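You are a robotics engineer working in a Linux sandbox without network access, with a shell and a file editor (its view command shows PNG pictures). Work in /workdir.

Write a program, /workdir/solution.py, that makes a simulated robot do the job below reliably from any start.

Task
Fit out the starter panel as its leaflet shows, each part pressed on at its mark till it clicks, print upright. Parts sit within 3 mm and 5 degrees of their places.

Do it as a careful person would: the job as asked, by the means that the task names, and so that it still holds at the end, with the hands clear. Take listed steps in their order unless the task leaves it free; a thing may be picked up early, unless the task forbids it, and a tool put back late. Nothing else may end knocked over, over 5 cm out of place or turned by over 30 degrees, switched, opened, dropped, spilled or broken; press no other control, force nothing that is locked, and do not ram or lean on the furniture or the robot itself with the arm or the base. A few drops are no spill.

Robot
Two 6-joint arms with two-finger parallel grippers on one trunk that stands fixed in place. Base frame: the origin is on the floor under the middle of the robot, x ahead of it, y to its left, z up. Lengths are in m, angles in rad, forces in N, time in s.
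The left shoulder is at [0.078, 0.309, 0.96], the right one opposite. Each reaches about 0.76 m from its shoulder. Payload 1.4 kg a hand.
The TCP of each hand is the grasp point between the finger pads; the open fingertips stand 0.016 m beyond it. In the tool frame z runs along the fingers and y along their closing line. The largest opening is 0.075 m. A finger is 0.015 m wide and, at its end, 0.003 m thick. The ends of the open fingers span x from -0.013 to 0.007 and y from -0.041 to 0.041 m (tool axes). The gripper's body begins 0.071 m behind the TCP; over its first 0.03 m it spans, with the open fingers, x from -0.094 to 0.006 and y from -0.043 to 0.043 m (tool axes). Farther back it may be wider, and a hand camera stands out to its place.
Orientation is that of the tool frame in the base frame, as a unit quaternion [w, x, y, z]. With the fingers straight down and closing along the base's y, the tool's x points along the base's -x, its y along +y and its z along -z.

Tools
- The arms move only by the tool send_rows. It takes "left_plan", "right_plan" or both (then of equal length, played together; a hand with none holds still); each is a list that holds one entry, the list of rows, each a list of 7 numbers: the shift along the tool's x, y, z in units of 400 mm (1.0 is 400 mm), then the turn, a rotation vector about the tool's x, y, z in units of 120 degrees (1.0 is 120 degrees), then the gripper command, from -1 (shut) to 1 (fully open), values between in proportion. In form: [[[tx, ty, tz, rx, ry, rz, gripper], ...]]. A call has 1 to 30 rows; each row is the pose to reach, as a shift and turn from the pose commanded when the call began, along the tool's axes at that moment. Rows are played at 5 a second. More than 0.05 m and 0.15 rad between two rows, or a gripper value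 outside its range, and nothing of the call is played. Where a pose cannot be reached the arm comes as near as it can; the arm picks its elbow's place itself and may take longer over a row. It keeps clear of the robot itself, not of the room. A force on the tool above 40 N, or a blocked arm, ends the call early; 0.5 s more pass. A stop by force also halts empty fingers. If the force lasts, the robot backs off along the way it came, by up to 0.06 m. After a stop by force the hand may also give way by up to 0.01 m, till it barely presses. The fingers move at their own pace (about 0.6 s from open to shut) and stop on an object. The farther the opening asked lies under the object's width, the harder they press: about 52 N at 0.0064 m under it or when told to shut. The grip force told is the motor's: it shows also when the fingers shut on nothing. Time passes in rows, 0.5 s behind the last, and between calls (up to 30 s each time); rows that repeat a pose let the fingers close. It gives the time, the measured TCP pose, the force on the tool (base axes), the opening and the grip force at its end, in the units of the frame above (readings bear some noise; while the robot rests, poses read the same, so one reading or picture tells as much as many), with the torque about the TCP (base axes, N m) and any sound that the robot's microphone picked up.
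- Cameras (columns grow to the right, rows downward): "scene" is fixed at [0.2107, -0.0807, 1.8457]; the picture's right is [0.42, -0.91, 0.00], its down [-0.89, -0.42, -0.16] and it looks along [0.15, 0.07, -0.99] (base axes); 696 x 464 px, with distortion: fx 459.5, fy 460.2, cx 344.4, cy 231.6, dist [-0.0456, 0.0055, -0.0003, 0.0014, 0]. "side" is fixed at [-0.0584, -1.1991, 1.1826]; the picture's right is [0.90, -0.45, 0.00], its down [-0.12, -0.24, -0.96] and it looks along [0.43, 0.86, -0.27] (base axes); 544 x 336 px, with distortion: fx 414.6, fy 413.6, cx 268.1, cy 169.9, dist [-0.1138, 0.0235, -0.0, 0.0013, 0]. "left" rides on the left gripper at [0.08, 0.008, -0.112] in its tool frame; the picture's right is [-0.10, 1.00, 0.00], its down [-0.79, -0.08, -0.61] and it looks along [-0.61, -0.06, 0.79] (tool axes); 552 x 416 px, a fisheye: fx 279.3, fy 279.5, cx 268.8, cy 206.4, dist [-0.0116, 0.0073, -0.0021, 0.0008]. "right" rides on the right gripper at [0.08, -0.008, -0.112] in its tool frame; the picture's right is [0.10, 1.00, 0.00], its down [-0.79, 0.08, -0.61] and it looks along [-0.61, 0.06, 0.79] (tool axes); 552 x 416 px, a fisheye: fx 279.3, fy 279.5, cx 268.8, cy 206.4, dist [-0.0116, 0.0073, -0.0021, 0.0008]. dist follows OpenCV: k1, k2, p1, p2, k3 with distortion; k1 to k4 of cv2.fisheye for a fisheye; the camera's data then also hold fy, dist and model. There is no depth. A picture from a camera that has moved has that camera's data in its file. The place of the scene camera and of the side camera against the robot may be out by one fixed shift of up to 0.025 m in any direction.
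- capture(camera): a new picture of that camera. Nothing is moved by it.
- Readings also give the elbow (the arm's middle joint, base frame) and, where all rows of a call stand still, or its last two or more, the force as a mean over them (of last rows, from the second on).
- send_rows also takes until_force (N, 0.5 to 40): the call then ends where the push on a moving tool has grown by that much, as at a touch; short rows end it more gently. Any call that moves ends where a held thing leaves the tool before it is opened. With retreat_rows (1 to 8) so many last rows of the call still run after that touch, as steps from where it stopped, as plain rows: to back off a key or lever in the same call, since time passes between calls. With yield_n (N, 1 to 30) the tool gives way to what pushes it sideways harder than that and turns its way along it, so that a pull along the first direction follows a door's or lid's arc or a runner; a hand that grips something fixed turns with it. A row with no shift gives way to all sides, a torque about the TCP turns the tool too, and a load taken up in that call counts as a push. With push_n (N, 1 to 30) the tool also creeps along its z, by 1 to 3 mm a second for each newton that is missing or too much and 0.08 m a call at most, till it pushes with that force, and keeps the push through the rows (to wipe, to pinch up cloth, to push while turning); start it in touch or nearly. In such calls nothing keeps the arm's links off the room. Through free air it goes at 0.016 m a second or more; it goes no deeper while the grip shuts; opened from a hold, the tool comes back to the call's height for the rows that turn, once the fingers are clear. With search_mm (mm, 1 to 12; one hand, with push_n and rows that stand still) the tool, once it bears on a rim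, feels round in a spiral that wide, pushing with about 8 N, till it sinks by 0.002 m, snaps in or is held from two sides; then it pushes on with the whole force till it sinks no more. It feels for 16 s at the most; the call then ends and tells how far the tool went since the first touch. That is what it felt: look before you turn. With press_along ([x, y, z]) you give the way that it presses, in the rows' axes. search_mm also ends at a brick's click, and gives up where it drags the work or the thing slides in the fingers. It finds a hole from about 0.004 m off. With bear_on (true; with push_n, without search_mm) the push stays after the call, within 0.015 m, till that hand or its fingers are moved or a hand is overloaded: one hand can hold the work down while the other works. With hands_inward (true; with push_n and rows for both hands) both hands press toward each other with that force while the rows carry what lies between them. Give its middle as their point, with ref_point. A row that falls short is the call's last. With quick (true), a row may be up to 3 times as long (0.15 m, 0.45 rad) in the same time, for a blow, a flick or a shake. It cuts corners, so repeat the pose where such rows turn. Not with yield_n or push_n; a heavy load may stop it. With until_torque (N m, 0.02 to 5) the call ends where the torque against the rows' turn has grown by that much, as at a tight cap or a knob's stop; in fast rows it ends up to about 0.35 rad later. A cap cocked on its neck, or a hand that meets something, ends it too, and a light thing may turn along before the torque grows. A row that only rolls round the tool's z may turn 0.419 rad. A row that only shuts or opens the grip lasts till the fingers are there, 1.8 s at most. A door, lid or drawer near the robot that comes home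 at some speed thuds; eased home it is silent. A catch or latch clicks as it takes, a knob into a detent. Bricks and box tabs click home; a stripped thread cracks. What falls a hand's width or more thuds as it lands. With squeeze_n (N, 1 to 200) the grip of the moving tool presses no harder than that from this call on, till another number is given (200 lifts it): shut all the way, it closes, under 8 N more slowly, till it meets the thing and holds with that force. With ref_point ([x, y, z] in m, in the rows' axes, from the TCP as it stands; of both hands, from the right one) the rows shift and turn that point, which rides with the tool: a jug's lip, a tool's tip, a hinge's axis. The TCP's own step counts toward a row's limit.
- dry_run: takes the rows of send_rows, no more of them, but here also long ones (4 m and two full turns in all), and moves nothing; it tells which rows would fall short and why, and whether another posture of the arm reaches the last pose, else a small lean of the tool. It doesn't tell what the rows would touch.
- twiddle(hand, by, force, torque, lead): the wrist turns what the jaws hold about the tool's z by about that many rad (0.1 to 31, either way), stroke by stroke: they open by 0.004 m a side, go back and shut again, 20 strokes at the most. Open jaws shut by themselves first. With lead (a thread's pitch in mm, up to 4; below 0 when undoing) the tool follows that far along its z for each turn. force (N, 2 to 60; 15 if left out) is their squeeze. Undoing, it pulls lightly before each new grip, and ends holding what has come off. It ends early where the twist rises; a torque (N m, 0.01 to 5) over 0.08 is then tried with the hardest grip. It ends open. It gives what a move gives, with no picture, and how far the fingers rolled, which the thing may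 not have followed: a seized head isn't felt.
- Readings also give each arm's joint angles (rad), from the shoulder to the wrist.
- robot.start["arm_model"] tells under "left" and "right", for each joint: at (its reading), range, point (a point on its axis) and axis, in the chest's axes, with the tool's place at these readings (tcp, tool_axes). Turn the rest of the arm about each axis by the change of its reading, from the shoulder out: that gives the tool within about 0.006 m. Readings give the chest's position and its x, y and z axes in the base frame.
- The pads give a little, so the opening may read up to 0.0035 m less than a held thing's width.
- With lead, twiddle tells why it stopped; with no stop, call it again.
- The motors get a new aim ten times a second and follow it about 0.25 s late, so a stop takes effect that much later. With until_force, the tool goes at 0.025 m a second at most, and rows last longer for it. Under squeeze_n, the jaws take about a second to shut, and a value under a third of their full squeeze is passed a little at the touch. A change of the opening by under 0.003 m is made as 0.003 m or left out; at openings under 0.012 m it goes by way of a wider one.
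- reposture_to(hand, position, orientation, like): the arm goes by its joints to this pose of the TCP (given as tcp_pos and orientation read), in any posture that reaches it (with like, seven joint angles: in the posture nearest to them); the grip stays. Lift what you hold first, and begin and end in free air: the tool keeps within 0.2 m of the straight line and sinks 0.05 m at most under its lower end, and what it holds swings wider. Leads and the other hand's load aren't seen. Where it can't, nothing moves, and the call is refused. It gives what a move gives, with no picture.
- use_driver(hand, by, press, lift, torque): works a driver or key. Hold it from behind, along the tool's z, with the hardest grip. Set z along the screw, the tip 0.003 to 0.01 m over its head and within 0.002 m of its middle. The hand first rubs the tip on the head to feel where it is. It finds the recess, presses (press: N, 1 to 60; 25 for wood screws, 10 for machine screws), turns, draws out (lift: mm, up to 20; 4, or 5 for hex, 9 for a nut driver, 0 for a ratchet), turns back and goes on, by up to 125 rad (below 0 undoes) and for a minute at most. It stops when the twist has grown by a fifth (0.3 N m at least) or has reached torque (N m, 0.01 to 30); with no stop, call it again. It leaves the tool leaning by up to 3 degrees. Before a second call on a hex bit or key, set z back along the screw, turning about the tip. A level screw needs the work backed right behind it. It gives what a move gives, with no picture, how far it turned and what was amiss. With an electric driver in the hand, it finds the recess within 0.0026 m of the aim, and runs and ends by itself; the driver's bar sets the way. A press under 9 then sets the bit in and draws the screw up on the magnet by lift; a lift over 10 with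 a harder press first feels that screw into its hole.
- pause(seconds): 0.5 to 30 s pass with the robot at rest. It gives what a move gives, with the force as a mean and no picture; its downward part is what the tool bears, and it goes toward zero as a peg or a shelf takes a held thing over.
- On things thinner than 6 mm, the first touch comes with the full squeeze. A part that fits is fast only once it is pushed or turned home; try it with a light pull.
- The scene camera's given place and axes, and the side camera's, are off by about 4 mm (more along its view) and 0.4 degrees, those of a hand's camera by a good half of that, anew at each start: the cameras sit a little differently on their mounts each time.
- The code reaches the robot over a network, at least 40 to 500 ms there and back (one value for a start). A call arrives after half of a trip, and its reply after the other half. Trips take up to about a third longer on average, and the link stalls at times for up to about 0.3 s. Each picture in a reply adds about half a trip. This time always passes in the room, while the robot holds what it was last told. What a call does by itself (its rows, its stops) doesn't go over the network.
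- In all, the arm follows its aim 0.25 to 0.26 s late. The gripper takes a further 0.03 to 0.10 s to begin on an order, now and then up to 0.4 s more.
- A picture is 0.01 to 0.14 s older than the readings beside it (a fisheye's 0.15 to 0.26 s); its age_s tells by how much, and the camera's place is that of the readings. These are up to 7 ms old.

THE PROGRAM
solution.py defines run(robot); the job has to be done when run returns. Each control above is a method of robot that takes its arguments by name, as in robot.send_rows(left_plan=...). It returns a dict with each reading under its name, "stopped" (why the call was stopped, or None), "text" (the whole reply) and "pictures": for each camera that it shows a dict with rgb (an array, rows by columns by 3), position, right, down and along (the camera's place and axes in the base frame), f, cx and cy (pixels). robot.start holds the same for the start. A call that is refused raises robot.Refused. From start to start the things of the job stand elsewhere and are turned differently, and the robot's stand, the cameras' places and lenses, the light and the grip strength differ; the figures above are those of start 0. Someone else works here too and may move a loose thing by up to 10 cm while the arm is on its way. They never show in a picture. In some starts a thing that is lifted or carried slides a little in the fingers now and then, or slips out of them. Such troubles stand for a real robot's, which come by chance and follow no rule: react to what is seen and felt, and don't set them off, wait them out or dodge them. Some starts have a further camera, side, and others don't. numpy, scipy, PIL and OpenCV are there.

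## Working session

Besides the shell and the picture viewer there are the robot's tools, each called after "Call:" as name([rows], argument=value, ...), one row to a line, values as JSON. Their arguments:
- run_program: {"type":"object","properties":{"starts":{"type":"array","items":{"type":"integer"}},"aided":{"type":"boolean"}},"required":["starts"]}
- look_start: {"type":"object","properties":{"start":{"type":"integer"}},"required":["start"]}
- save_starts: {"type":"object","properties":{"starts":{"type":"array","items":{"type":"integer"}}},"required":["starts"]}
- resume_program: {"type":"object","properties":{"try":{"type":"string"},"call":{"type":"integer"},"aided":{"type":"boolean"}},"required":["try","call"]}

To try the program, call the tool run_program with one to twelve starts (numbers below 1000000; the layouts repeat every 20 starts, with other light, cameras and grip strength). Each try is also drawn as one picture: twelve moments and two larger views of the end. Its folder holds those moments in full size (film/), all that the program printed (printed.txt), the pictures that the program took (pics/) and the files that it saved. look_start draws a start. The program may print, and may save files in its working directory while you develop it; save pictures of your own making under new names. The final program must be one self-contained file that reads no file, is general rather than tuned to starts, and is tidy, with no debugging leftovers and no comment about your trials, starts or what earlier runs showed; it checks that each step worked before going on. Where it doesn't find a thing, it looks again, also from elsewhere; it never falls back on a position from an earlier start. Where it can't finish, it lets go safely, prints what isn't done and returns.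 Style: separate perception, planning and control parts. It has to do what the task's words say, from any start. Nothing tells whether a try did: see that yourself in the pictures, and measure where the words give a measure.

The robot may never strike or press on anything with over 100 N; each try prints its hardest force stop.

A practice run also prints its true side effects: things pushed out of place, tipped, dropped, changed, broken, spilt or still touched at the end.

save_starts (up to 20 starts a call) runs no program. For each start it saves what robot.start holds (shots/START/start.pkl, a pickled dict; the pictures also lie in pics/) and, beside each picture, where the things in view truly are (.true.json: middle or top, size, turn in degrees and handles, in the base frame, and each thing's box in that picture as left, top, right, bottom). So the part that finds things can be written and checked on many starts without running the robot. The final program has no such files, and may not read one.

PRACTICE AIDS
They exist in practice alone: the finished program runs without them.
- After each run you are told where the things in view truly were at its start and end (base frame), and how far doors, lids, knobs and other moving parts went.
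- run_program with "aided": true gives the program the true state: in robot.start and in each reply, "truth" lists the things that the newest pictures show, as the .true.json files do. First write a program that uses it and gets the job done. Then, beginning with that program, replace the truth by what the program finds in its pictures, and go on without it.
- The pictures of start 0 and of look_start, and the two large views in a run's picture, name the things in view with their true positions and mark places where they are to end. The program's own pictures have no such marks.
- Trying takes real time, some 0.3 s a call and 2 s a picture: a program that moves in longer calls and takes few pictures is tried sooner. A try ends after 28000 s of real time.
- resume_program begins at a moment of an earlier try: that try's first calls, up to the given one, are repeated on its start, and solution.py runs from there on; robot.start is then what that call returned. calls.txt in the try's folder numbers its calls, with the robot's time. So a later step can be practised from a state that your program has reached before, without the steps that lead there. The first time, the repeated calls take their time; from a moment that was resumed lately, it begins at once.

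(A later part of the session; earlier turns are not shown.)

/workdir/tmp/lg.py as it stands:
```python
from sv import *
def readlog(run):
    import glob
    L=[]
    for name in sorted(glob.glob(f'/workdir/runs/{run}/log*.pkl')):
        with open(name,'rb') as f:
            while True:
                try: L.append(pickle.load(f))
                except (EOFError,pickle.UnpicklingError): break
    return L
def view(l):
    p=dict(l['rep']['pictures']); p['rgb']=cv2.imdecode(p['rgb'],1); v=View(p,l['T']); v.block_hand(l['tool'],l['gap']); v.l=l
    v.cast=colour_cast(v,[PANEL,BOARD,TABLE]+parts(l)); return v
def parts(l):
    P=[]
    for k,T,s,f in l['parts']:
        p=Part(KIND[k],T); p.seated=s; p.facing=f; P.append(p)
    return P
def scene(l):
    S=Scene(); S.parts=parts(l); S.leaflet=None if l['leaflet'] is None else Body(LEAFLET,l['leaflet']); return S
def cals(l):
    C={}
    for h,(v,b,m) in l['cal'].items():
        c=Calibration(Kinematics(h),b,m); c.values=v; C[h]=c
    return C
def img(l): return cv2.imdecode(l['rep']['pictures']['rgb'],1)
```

```bash
cd /workdir && cat src/i_regrasp.py; grep -n seated src/g_finding.py tmp/lg.py dev/r0.py tmp/p10.py tmp/sv.py
```

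```text
# =============================================================================
# Planning: which hand takes a part how, and where it sets it down to take it anew
# =============================================================================

HOVER = 0.05
JAW_ROOM, SHOULDER_ROOM = 14 * MM, 4 * MM
HARDEST_PRESS = 31.0

# `reach` is the tool's pose in the part's frame before the fingers shut, `grasp` after.
Hold = collections.namedtuple("Hold", "hand reach opening grasp width")
Move = collections.namedtuple("Move", "part hold destination pressing cost")

# Fingers that come in askew turn the part square as they shut: (degrees, change of the tool's pose).
SKEWS = [(0, pose())] + [(abs(angle), shift(PAD) @ pose(about(axis, angle)) @ shift(-PAD))
                         for axis in (X, Z) for angle in (-18, -9, 9, 18)]


def way_out(tools):
    """Upwards, as nearly as the open fingers can leave a part that way."""
    closing = tools[..., :3, 1]
    return unit(Z - closing * closing[..., 2:])


def approach(part, hold, height, aside):
    """A tool pose on the way to a hold: so high over it, and so far towards the part's top."""
    tool = part.T @ shift(aside * Z) @ hold.reach
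    return shift(height * way_out(tool)) @ tool


class Planner:
    """Finds the easiest chain of picks and set-downs that brings one part to a goal."""

    MOVE_COST = 2.0

    def __init__(self, calibrations, obstacles, part, hold=None):
        """`hold` tells how the part is in a hand already."""
        self.spaces = {hand: Space(calibrations[hand], obstacles) for hand in HANDS}
        self.obstacles, self.part, self.hold, self.grasps = obstacles, part, hold, grasps_of(part.kind)
        self.attitude = max(ATTITUDES, key=lambda attitude: attitude[2] @ part.T[2, :3])

    def strain(self, hand, tools, widths, pressing=False, grace=0.0, degrees=0):
        """How awkward each tool pose is for an arm; infinite where it can't be had, even with `grace` less room."""
        space = self.spaces[hand]
        calibration, openings = space.calibration, self._opening(widths, degrees)
        strain = np.full(len(tools), np.inf)
        index = np.flatnonzero((tools[:, 2, 2] < -0.25) & (np.abs(tools[:, 2, 1]) < 0.7))
        above = tools[index]
        above[:, :3, 3] += HOVER * way_out(above)
        q, q_above = calibration.joints(tools[index]), calibration.joints(above)
        slack = np.minimum(joint_slack(q), joint_slack(q_above) + 0.03)
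        if pressing:
            aims = q - HARDEST_PRESS * calibration.jacobian(q, PAD)[:, 2] / JOINT_STIFFNESS
            slack = np.minimum(slack, joint_slack(aims) + 0.08)
        keep = slack > (0.03 if grace else 0.09)
        if keep.any():
            index, q, q_above, slack = index[keep], q[keep], q_above[keep], slack[keep]
            centres, radii, own = space.spheres(q, openings[index])
            near = own < 0.03
            if near.any():
                own[near] = np.minimum(own[near], space.spheres(q_above[near], openings[index][near])[2])
            ground = room(centres, radii, [BOARD, TABLE], 0.012)
            things = np.minimum(np.maximum(own, own / 4), room(centres, radii, self.obstacles, 0.018))
            cost = np.exp(-ground / (3 * MM)) + 2 * np.exp(-slack / 0.15) + 6 * (1 + tools[index, 2, :3] @ LINE_OF_SIGHT) ** 2
            lean = 1 + tools[index, 2, 2]
            if pressing:
                things = np.minimum(things, room(finger_edges(tools[index], widths[index]), 0.5 * MM, self.obstacles, 0.018))
                cost += 5 * lean + 70 * lean ** 2 + 3 * np.exp((JOINT_LOW[2] - q[:, 2]) / 0.3)
            else:
                hidden = room(carry(tools[index], np.linspace(HAND_CAMERA, PAD, 10)[1:-1]), 0, self.obstacles, 3 * MM) < 2 * MM
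                cost += 1.5 * lean + 3 * hidden
            lack = np.maximum(np.maximum(-ground, 0.5 * MM - things), 0)
            cost += 2.5 * np.exp(-things / (4 * MM)) + 6 * lack / MM
            strain[index] = np.where(lack < grace + (0.2 if pressing else 1.2) * MM, cost, np.inf)
        return strain

    def allows(self, hold):
        """Whether a hold, chosen earlier, will still do."""
        tools, widths = (self.part.T @ hold.reach)[None], np.array([hold.opening - JAW_ROOM])
        return np.isfinite(self.strain(hold.hand, tools, widths, grace=2 * MM)[0])

    def can_press(self, seat):
        """Whether the part can be pressed on as it lies in the hand."""
        return np.isfinite(self._first_move(seat[None], None, 0, True).cost)

    def _table(self, hand, poses, columns, pressing=False):
        """Strain of the chosen grasps (a mask) on the part at each pose."""
        table = np.full((len(poses), len(self.grasps.T)), np.inf, np.float32)
        index = np.flatnonzero(np.broadcast_to(columns, len(self.grasps.T)))
        batch = 2500 // (len(index) + 1) + 1
        for first in range(0, len(poses) if len(index) else 0, batch):
            tools = poses[first:first + batch, None] @ self.grasps.T[index]
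            widths = np.tile(self.grasps.width[index], len(tools))
            table[first:first + batch, index] = self.strain(hand, tools.reshape(-1, 4, 4), widths, pressing).reshape(len(tools), -1)
        if pressing:
            table += 80 * np.hypot(*carry(self.grasps.T, PAD[None])[:, 0, :2].T)
        return table

    def picks(self):
        """For each hand and grasp, the cost of taking the part from where it is, and the skew to do it with."""
        picks = {}
        for hand in HANDS:
            costs = []
            for degrees, skew in SKEWS:
                tools, openings = self.part.T @ self.grasps.T @ skew, self._opening(self.grasps.width, degrees)
                cost = self.strain(hand, tools, self.grasps.width, degrees=degrees) + self.grasps.cost + self.MOVE_COST
                index = np.flatnonzero(np.isfinite(cost))
                if len(index):
                    cost[index] += self._pick_hazards(tools[index], openings[index], degrees)
                costs.append(cost)
            picks[hand] = np.min(costs, 0), np.argmin(costs, 0)
        return picks

    def _pick_hazards(self, tools, openings, degrees):
        """The cost of a hold like one that has failed, and of coming in askew."""
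        cost = np.zeros(len(tools))
        for reach in self.part.fumbled:
            cost += 3 * (np.abs(carry(tools - self.part.T @ reach, np.array([PAD, HAND_CAMERA]))).max((1, 2)) < 0.025)
        if degrees:
            clear = room(hand_centres(tools, openings), HAND_MARGINS, [self.part], 5 * MM)
            cost += np.where(clear > 1.5 * MM, 1.5 + 0.1 * degrees + 2 * np.exp(-clear / (2 * MM)), np.inf)
        return cost

    @staticmethod
    def _opening(width, degrees):
        return np.minimum(width + JAW_ROOM + 0.4 * MM * degrees, FULL_GAP)

    @property
    def easiest_pick(self):
        return self.MOVE_COST if self.hold else min(costs.min() for costs, _ in self.picks.values())

    def easiest_press(self, hand, seat):
        return self._table(hand, self._twins(seat), True, True).min()

    def _twins(self, T):
        """The poses in which the part looks the same as in this one."""
        return np.array([T, T @ HALF_TURN][:1 + self.part.kind.symmetric])

    def _usable(self, hand):
        """The grasps that a first move may have."""
        return False if self.hold else np.isfinite(self.picks[hand][0])

    def _first_move(self, poses, tables, to_go, pressing):
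        """The best move to one of some poses, each with a cost that is still to come."""
        if self.hold:
            widths, grace = np.full(len(poses), self.hold.width), (1 if pressing else 3) * MM
            costs = to_go + self.strain(self.hold.hand, poses @ self.hold.grasp, widths, pressing, grace)
            return Move(self.part, self.hold, poses[costs.argmin()], pressing, costs.min() + self.MOVE_COST)
        moves = []
        for hand, (picks, skews) in self.picks.items():
            costs = picks + tables[hand] + to_go[:, None]
            row, column = np.unravel_index(costs.argmin(), costs.shape)
            grasp, width, (degrees, skew) = self.grasps.T[column], self.grasps.width[column], SKEWS[skews[column]]
            hold = Hold(hand, grasp @ skew, self._opening(width, degrees), grasp, width)
            moves.append(Move(self.part, hold, poses[row], pressing, costs.min()))
        return min(moves, key=lambda move: move.cost)

    def resting_poses(self, attitudes, count=12):
        """Poses on free spots of the board, and their costs for being cramped or for having been tried."""
        shape = self.part.shape
        spots = np.array([(side * x, y, BOARD_Z) for side in SIDES
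                          for x in np.arange(0.135, 0.331, 0.015) for y in np.arange(-0.165, 0.1, 0.015)])
        free = room(spots[:, None] + 0.01 * Z, 0, self.obstacles, 0.1)
        merit = np.minimum(free, 0.08) - 0.1 * remoteness(spots)
        poses = []
        for number in range(count):
            spot = spots[merit.argmax()]
            merit[np.linalg.norm(spots - spot, axis=1) < 0.07] = -1
            for attitude, yaw in itertools.product(attitudes, range(10 * (number % 3), 360, 30)):
                T = pose(about(Z, yaw) @ attitude, spot) @ shift(-shape.middle)
                poses.append(shift((BOARD_Z - apply(T, shape.corners)[:, 2].min()) * Z) @ T)
        poses = np.array(poses)
        points = carry(poses, shape.edge_points[::3])
        gaps = room(points, 0, self.obstacles)
        keep = (gaps > 8 * MM) & (BOARD.distance(points * (1.01, 1.02, 0) + BOARD_Z * Z).max(1) < 0.1 * MM)
        keep[gaps.argmax()] = True
        costs = 3 * np.exp(-gaps / (8 * MM))
        for T in self.part.visited:
            for twin in self._twins(T):
                costs += 4 * (np.abs(points - apply(twin, shape.edge_points[::3])).max((1, 2)) < 0.02)
        return poses[keep], costs[keep]

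    def towards(self, seat):
        """The next move that brings the part towards being pressed on at a seat; its cost is infinite if none does."""
        goals = self._twins(seat)
        ends = {hand: self._table(hand, goals, True, True) for hand in HANDS}
        best = self._first_move(goals, ends, np.zeros(len(goals)), True)
        floor = min(ends[hand].min() for hand in HANDS) + self.easiest_pick
        for stops, attitudes in ((1, ATTITUDES[:1]), (2, [np.eye(3), self.attitude]), (3, ATTITUDES[:5])):
            if np.isinf(floor) or best.cost < floor + stops * (self.MOVE_COST + 2.5):
                break
            poses, cramped = self.resting_poses(attitudes)
            tables = {hand: self._table(hand, poses, self._usable(hand) | np.isfinite(ends[hand]).any(0) | (stops > 1))
                      for hand in HANDS}
            onward = {hand: ends[hand].min(0) for hand in HANDS}
            for _ in range(stops):
                to_go = cramped + self.MOVE_COST + np.min(
                    [(tables[hand] + (self.grasps.cost + onward[hand])).min(1) for hand in HANDS], 0)
                onward = {hand: np.minimum(onward[hand], (tables[hand] + to_go[:, None]).min(0)) for hand in HANDS}
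            best = min(best, self._first_move(poses, tables, to_go, False), key=lambda move: move.cost)
        return best

    def aside(self, seat):
        """The move that sets the part down on a free and handy spot, standing if it can, and not next to a seat."""
        poses, costs = self.resting_poses([np.eye(3), self.attitude])
        tables = {hand: self._table(hand, poses, self._usable(hand)) for hand in HANDS}
        spots = poses[:, :3, 3]
        costs += 10 * remoteness(spots) + 5 * (poses[:, 2, 2] < 0.9) + 30 * np.maximum(0.18 - np.linalg.norm(spots - seat[:3, 3], axis=1), 0)
        return self._first_move(poses, tables, costs, False)


def remoteness(points):
    """How far points are from the places beside the panel where the hands work best."""
    return np.hypot(np.abs(points[:, 0]) - 0.22, points[:, 1] + 0.03)


def plan_seat(scene, step, seat):
    """A seat as it suits the part under it or to its left, and how much farther left the part could go."""
    if step.base:
        base = next(part for part in scene.fitted if part.kind is step.base.kind)
        upright = base.T if base.T[0, 0] > 0 else base.T @ HALF_TURN
        change = to_twist(inverse(seat) @ upright @ inverse(step.base.seat) @ seat)
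        return seat @ from_twist(change * (1, 1, 0, 0, 0, 1)), np.inf
    if step.kind is COVER:
        return seat, np.inf
    edges = [part.corners[:, 0].max() for part in scene.fitted if abs(part.middle[1] - seat[1, 3]) < 0.02]
    limit = max(edges + [FIXED_STOP[1] * MM]) - apply(seat, step.kind.shape.corners)[:, 0].min()
    aside = np.clip(limit + 0.1 * MM, -0.3 * MM, 0.9 * MM)
    return shift(aside * X) @ seat, aside - limit


def plan_step(calibrations, scene, step, spared=()):
    """The next move for a step of the leaflet, or None.  It may be that of another part: one that is in the
    way, or that this step would shut in.  `spared` are parts that were already moved for such a reason."""
    def planner(part, *without, more=()):
        return Planner(calibrations, scene.obstacles(part, *without) + list(more), part)

    def shut_in(other):
        return planner(other, more=[ghost]).easiest_pick > max(planner(other).easiest_pick + 1, 6)

    def hinders(other, part):
        hand, rest = HANDS[int(part.middle[0] > 0)], [loose for loose in scene.loose if loose is not other]
        return planner(part, *rest).easiest_press(hand, seat) > planner(part, *scene.loose).easiest_press(hand, seat) + 5

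    def first_aside(parts):
        moves = (planner(part).aside(seat) for part in parts)
        return next((move for move in moves if np.isfinite(move.cost)), None)

    kind, seat = step.kind, step.seat
    ghost = Body(kind.shape, seat)
    others = [part for part in scene.loose if part not in spared]
    candidates = [part for part in scene.loose if part.kind is kind]
    if not candidates:
        return None
    move = first_aside(other for other in nearby(ghost, others, 0.12) if other.kind is not kind and shut_in(other))
    if move:
        return move
    move = min((planner(part).towards(seat) if part.print_known else planner(part).aside(seat) for part in candidates),
               key=lambda move: move.cost + 10 * (not move.part.print_known))
    if not (move.pressing and move.cost < 12):
        move = first_aside(other for other in nearby(ghost, others, 0.15) if other is not move.part and hinders(other, move.part)) or move
    if np.isfinite(move.cost):
        return move
    crowd = [(np.isinf(planner(part, other).easiest_pick), other.distance(part.middle), other)
             for part in candidates for other in nearby(part, others, 0.08) + nearby(ghost, others, 0.15) if other is not part]
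    return first_aside(other for *_, other in sorted(crowd, key=lambda entry: entry[:2]))
src/g_finding.py:244:    for T, level in [(part.T, True)] if part.seated else rests(part, others):
src/g_finding.py:252:        afloat = max(abs(overlap(body, others)) - 2.5 * MM, 0) * (not part.seated)
tmp/lg.py:17:        p=Part(KIND[k],T); p.seated=s; p.facing=f; P.append(p)
dev/r0.py:29:        p=Part(KIND[k],T); p.seated=s; p.facing=f; cell.scene.parts.append(p)
tmp/p10.py:12:        if not any(p.kind is kind for p in S.loose): S.parts.append(Part(kind,seat)); S.parts[-1].seated=True; continue
tmp/p10.py:22:                o+=' DEAD'; dead+=1; sp=[]; pickle.dump((C,lT,[(p.kind.name,p.T,p.seated) for p in S.parts],si),open(f'/tmp/dead_{seed}_{n}_{si}.pkl','wb'))
tmp/p10.py:36:        part.T=seat; part.seated=True; out.append(o)
```

```bash
cd /workdir && cat runs/01[3-6]_*/out.txt | grep -o "'heard': [^}]*" | sed 's/[0-9.]\+//g' | sort | uniq -c | sort -rn | head -20; cat tmp/exp.py; cat dev/r0.py; cat tmp/p10.py; cat tmp/lg.py tmp/ed.py
```

```text
    475 'heard': 'snap'
      4 'heard': 'pop'
      1 'heard': 'snap, snap'
cell=restore(robot,'016_start68',463); arm=cell.arm; name='rail contactor'
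def show(tag):
    t=[t for t in robot.last.get('truth',[]) if t['name'] in (name,'wide breaker')]
    print(tag,[(np.array(x['centre'])*1000,x.get('tilt')) for x in t],'F',robot.last[arm.hand+'_wrist_force'],robot.heard or ''); robot.heard.clear()
start=arm.tool
for h in (22,28,32,35,35,38,42,50):
    arm.follow([arm.joints(shift(h*MM*Z)@start)],.15); show('pull %d'%h)

# ---- dev resume
import pickle,glob
np.set_printoptions(suppress=True,linewidth=200,precision=1)
def note(*a,**k): pass
def readlog(run):
    L=[]
    for name in sorted(glob.glob(f'/workdir/runs/{run}/log*.pkl')):
        with open(name,'rb') as f:
            while True:
                try: L.append(pickle.load(f))
                except (EOFError,pickle.UnpicklingError): break
    return L
class Rec:
    def __init__(s,r): s.r=r; s.start=r.start; s.Refused=r.Refused; s.last=r.start; s.heard=[]
    def __getattr__(s,n):
        def f(**k):
            rep=getattr(s.r,n)(**k)
            if n!='capture': s.last=rep
            if rep.get('heard') or rep.get('stopped'): s.heard.append((rep.get('heard'),rep.get('stopped')))
            return rep
        return f
def restore(robot,run,n):
    L=pickle.load(open(f'/workdir/tmp/res_{run}_{n}.pkl','rb')); l=[x for x in L if 'T' in x][-1]; KIND={s.kind.name:s.kind for s in STEPS}
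    cell=Workcell(robot)
    for h,(v,b,m) in l['cal'].items():
        c=Calibration(cell.arms[h].kinematics,b,m); v=v.copy(); v[:6]=0; v[12:18]=0; c.values=v; c.covariance=c.covariance*.01; c.prior=(v,c.covariance); cell.arms[h].calibration=c
    for k,T,s,f in l['parts']:
        p=Part(KIND[k],T); p.seated=s; p.facing=f; cell.scene.parts.append(p)
    cell.scene.leaflet=Body(LEAFLET,l['leaflet']); a=cell.arm=cell.arms[l['cam']]
    a.correction=l['tool']@inverse(a.calibration.tool(l['q'],l['drift'],l['torques']))
    if l['load'] is not None:
        cell.load=cell.scene.parts[l['load']]; g=inverse(l.get('held_T',cell.load.T))@l['tool']; cell.hold=Hold(a.hand,g,a.gap+JAW_ROOM,g,a.gap); a.opening=0; a.burden=cell.load.kind.weight
    e=[x.get('follow') or x.get('nudge') for x in L if 'follow' in x or 'nudge' in x][-1]; a.aim=e[3]
    if L[-1]['tq'] is not None: a.torques=L[-1]['tq']
    return cell
def run(robot):
    exec(open('/workdir/tmp/exp.py').read(),dict(globals(),robot=Rec(robot)))
# closed-loop planner test with noise
from sv import *
import glob
def lean(T): return np.degrees(np.arccos(-T[2,2]))
seed=int(sys.argv[1]); SH=float(sys.argv[2])
for n in sys.argv[3:]:
    rng=np.random.default_rng(seed*100+int(n))
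    C,lT,P=pickle.load(open((glob.glob(f'g_{n}.pkl')+[f'w_{n}.pkl'])[0],'rb')); S=Scene(); S.parts=[Part(KIND[k],T) for k,T in P]; S.leaflet=Body(LEAFLET,lT); t0=time.time(); out=[]; N=0
    for p in S.parts: p.facing=5
    for si,step in enumerate(STEPS):
        kind,seat=step[:2]; o=''; sp=[]; dead=0
        if not any(p.kind is kind for p in S.loose): S.parts.append(Part(kind,seat)); S.parts[-1].seated=True; continue
        if rng.random()<SH:
            p=[p for p in S.loose if p.kind is kind][0]
            for _ in range(50):
                a=rng.uniform(0,6.28); q=copy.copy(p); q.T=shift(rng.uniform(.04,.1)*np.array([np.cos(a),np.sin(a),0])+p.middle)@pose(about(Z,rng.uniform(-30,30)))@shift(-p.middle)@p.T
                q.T=rests(q,[])[0][0]
                if overlap(q,S.obstacles(p))<-3*MM and q.middle[1]>-.215: p.T=q.T; o+=' (%d,%d)'%tuple(q.middle[:2]*1000); break
        for i in range(20):
            m=plan_step(C,S,step,sp)
            if not m:
                o+=' DEAD'; dead+=1; sp=[]; pickle.dump((C,lT,[(p.kind.name,p.T,p.seated) for p in S.parts],si),open(f'/tmp/dead_{seed}_{n}_{si}.pkl','wb'))
                if dead>1: part=[p for p in S.loose if p.kind is kind][0]; o+=' FAIL'; break
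                continue
            part=m.part; sp.append(part); k=part.kind; part.visited.append(part.T); N+=1
            tool=part.T@m.hold.grasp; d=rng.normal(0,1,6)*(1.3*MM,0,1.3*MM,0,.015,0)
            if rng.random()<.12: d[:3]+=tool[2,:3]*(1,0,1)*rng.uniform(3,8)*MM
            h=m.hold._replace(grasp=m.hold.grasp@shift(PAD)@from_twist(d)@shift(-PAD)); up='^' if part.T[2,2]>.8 else '_'; part.T=shift(HOVER*Z)@part.T
            pl=Planner(C,S.obstacles(part),part,h); m2=pl.towards(seat) if k is kind else pl.aside(seat); bad=''
            if np.isinf(m2.cost): m2=pl.aside(seat); bad='!'+'!'*int(np.isinf(m2.cost))
            if bad or m.pressing and not m2.pressing: part.fumbled.append(m.hold.reach); bad+='x'
            o+=' '+('' if k is kind else k.name[:2])+up+'%s%.0f'%(m.hold.hand[0].upper(),m.cost)+bad+('/%d'%lean(m2.destination@h.grasp))*m2.pressing
            if m2.pressing: break
            part.T=m2.destination; part.T=shift(part.middle+rng.normal(0,1.5*MM,3)*(1,1,0))@pose(about(Z,rng.normal(0,1.2)))@shift(-part.middle)@part.T
        else: o+=' FAIL'; part=[p for p in S.loose if p.kind is kind][0]
        part.T=seat; part.seated=True; out.append(o)
    print(n,'%.0fs %d moves'%(time.time()-t0,N),' |'.join(out),flush=True)
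from sv import *
def readlog(run):
    import glob
    L=[]
    for name in sorted(glob.glob(f'/workdir/runs/{run}/log*.pkl')):
        with open(name,'rb') as f:
            while True:
                try: L.append(pickle.load(f))
                except (EOFError,pickle.UnpicklingError): break
    return L
def view(l):
    p=dict(l['rep']['pictures']); p['rgb']=cv2.imdecode(p['rgb'],1); v=View(p,l['T']); v.block_hand(l['tool'],l['gap']); v.l=l
    v.cast=colour_cast(v,[PANEL,BOARD,TABLE]+parts(l)); return v
def parts(l):
    P=[]
    for k,T,s,f in l['parts']:
        p=Part(KIND[k],T); p.seated=s; p.facing=f; P.append(p)
    return P
def scene(l):
    S=Scene(); S.parts=parts(l); S.leaflet=None if l['leaflet'] is None else Body(LEAFLET,l['leaflet']); return S
def cals(l):
    C={}
    for h,(v,b,m) in l['cal'].items():
        c=Calibration(Kinematics(h),b,m); c.values=v; C[h]=c
    return C
def img(l): return cv2.imdecode(l['rep']['pictures']['rgb'],1)
def sub(f,a,b,n=1):
    import glob; p=glob.glob('/workdir/src/'+f+'*')[0] if '/' not in f else '/workdir/'+f
    s=open(p).read(); assert s.count(a)>=1 and (n==0 or s.count(a)==n),(f,a,s.count(a)); open(p,'w').write(s.replace(a,b))
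def between(f,a,z,b):
    import glob; p=glob.glob('/workdir/src/'+f+'*')[0] if '/' not in f else '/workdir/'+f
    s=open(p).read(); assert s.count(a)==1,(f,a,s.count(a)); i=s.index(a); j=s.index(z,i+1) if z else len(s); open(p,'w').write(s[:i]+b+s[j:])
```

```bash
cd /workdir && grep -n -B14 -A8 "snap, snap" runs/01[3-6]_*/out.txt | cut -c1-220; cat runs/0*/out.txt | grep -o "'heard': [^}]*" | sed 's/[0-9.]\+//g' | sort | uniq -c | sort -rn | head -20; sed -n 235,298p src/g_finding.py
```

```text
runs/016_start68/out.txt-425-STEP 14 contact block right press cost 4.0 at [174.9 107.3   8.4] up [ 0. -0.  1.] z [-0.  0. -1.] pad [ 0.   0.  11.9] y [-1. -0.  0.] # 930 cpu 240 min 48
runs/016_start68/out.txt-426-f3.7 f3.1     #935 m0.72 e1.1      confirm contact block 0.77 moved 1.2 0.9
runs/016_start68/out.txt-427-f1.0 1.0     #937 m0.71 e0.6      confirm contact block 0.74 moved 0.5 0.5
runs/016_start68/out.txt-428-f1.5 1.5    gap 43.4 of 43.9
runs/016_start68/out.txt-429-f1.0     #941 m0.81 e0.9      load ['0.81', '0.84', '0.84'] [-1.3  0.1  0.2  3.3 -8.9 -4.2]
runs/016_start68/out.txt-430-   then True 3.6 [-61.8 -72.   74.4] z [-0. -0. -1.]
runs/016_start68/out.txt-431-f0.9     #944 m0.88 e1.0      load ['0.77', '0.77', '0.77'] [-0.  -0.  -0.   0.2 -3.5 -3.7]
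runs/016_start68/out.txt-432-      confirm contactor 0.70 moved 1.2 1.2
runs/016_start68/out.txt-433-   goal [ 0.3 -0.6  0.   0.   0.   5.1] leeway inf
runs/016_start68/out.txt-434-f2.1 2.2     #946 m0.90 e1.3   at [ 2.3  1.1  1.3  3.   0.6 -6.7] 2.9
runs/016_start68/out.txt-435-f2.2 2.1 2.3 1.4 1.7 1.4 1.3     #954 m0.89 e0.2   at [-0.6  0.1  1.   3.5  7.2  1.3] 0.5
runs/016_start68/out.txt-436-   low [ 0.3 -0.5  1.4 -3.7 -2.  -0. ]
runs/016_start68/out.txt-437-   F12 [ 0.3 -0.1  2.4 -2.6 -0.7  0.1]
runs/016_start68/out.txt-438-   F18 [ 0.6 -0.4  1.2 -4.9 -1.3 -1.1]
runs/016_start68/out.txt:439:   !! 960 {'heard': 'snap, snap'} None
runs/016_start68/out.txt-440-   F25 [ 0.1 -1.1 -1.5 -4.9 -0.5  1. ]
runs/016_start68/out.txt-441-   click at [ -0.5   0.1 -18.3]
runs/016_start68/out.txt-442-f1.0     #964 m0.89 e0.7      confirm contact block 0.78 moved 0.8 1.0
runs/016_start68/out.txt-443-   SEATED contact block [ 0.6  0.2 -0.5 15.7 -2.9 -0.3]
runs/016_start68/out.txt-444-STEP 15 orange relay right press cost 3.9 at [325.5  79.9  12.3] up [ 0. -0.  1.] z [ 0.3 -0.  -1. ] pad [ 0.   0.  25.4] y [ 0. -1.  0.] # 964 cpu 241 min 50
runs/016_start68/out.txt-445-f2.6     #966 m0.96 e1.1      confirm orange relay 0.76 moved 0.8 1.7
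runs/016_start68/out.txt-446-f1.3 1.3     #968 m0.97 e1.3      confirm orange relay 0.74 moved 0.2 0.9
runs/016_start68/out.txt-447-f1.6 1.6    gap 26.2 of 26.6
    488 'heard': 'snap'
     27 'heard': 'snap', 'stops so far': ', the hardest at  N'
      6 'heard': 'pop', 'stops so far': ', the hardest at  N'
      5 'heard': 'pop'
      1 'heard': 'snap, snap'
    level = any(level and np.abs(apply(T, shape.corners) - part.corners).max() < 4 * MM for T, level in found)
    if not found or not level and overlap(part, [other for other in others if other not in (BOARD, TABLE)]) > -4 * MM:
        found.append((part.T, False))
    return found


def verify(views, part, others, doubt=1.0, by_paint=0.3):
    """Fit a part that is about right to its best views; gives how well (0 to 1) they bear it out."""
    views, others, results = best_views(views, part, 4), nearby(part, others), []
    for T, level in [(part.T, True)] if part.seated else rests(part, others):
        body = Body(part.shape, T)
        height, tilt = (0.5 * MM, 0.012) if level else (2.5 * MM, 0.08)
        for scale in (doubt, 0.4):
            fit = Fit(views, [body], others, shift(body.middle), np.array([2 * MM * scale] * 2 + [height, tilt, tilt, 0.07 * scale]))
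            body.T, height, tilt = fit.G @ body.T, 0.4 * height, 0.4 * tilt
            if fit.match < 0.3:
                break
        afloat = max(abs(overlap(body, others)) - 2.5 * MM, 0) * (not part.seated)
        merit = fit.match * paint_match(views, body, others) ** by_paint * np.exp(-afloat / (10 * MM))
        results.append((merit - 0.03 * (not level), body.T))
    merit, part.T = max(results, key=lambda result: result[0])
    return merit


def find_parts(views, kinds, known, low, high, least, attitudes, lifts=(0.0,)):
    """Search a stretch of the table for one part of each listed kind, beside the bodies already known."""
    sweep = Sweep(views, low, high, [body for body in known if body not in (BOARD, TABLE)], 0.085 + max(lifts))
    trials = []
    for kind in dict.fromkeys(kinds):
        count = 2 * kinds.count(kind) + 2 + 30 // len(kinds)
        candidates = [candidate for attitude in attitudes(kind) for lift in lifts
                      for candidate in sweep.candidates(kind.shape, attitude, min(count, 16), lift)]
        for _, T in sorted(candidates, key=lambda candidate: -candidate[0])[:count + len(candidates) // 12]:
            part = Part(kind, T)
            trials.append((verify(views, part, known), part))
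    found = []
    for merit, part in sorted(trials, key=lambda trial: -trial[0]):
        wanted = sum(other.kind is part.kind for other in found) < kinds.count(part.kind)
        if merit > least and wanted and not any(clash(part, other) for other in known + found):
            found.append(part)
    for part in found:
        orient(best_views(views, part, 6), part, nearby(part, known + found))
        verify(views, part, known + found, 0.4)
    return found


def usual_attitudes(kind):
    """Standing, and lying on a side."""
    return [np.eye(3), about(Y, 90), about(Y, -90)][:1 if kind is COVER else 2 if kind.symmetric else 3] + (
        [about(X, 90)] if kind is RELAY else [])


def find_leaflet(views):
    guesses = [Body(LEAFLET, pose(about(X, -30), (x, y, TABLE_Z + 6 * MM)))
               for x in (-0.12, -0.06, 0, 0.06, 0.12) for y in (0.18, 0.23, 0.28)]
    views = sorted(views, key=lambda view: -view.sees(apply(guesses[7].T, LEAFLET.edge_points)).mean())[:8]
    best = (0.5, None)
    for body in guesses:
        for scale in (1, 0.3):
            fit = Fit(views, [body], [TABLE], shift(body.T[:3, 3]), scale * np.array([0.02, 0.015, 0.002, 0.01, 0.005, 0.08]))
            body.T = fit.G @ body.T
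        if fit.match > best[0]:
            best = (fit.match, body)
    return best[1]
```

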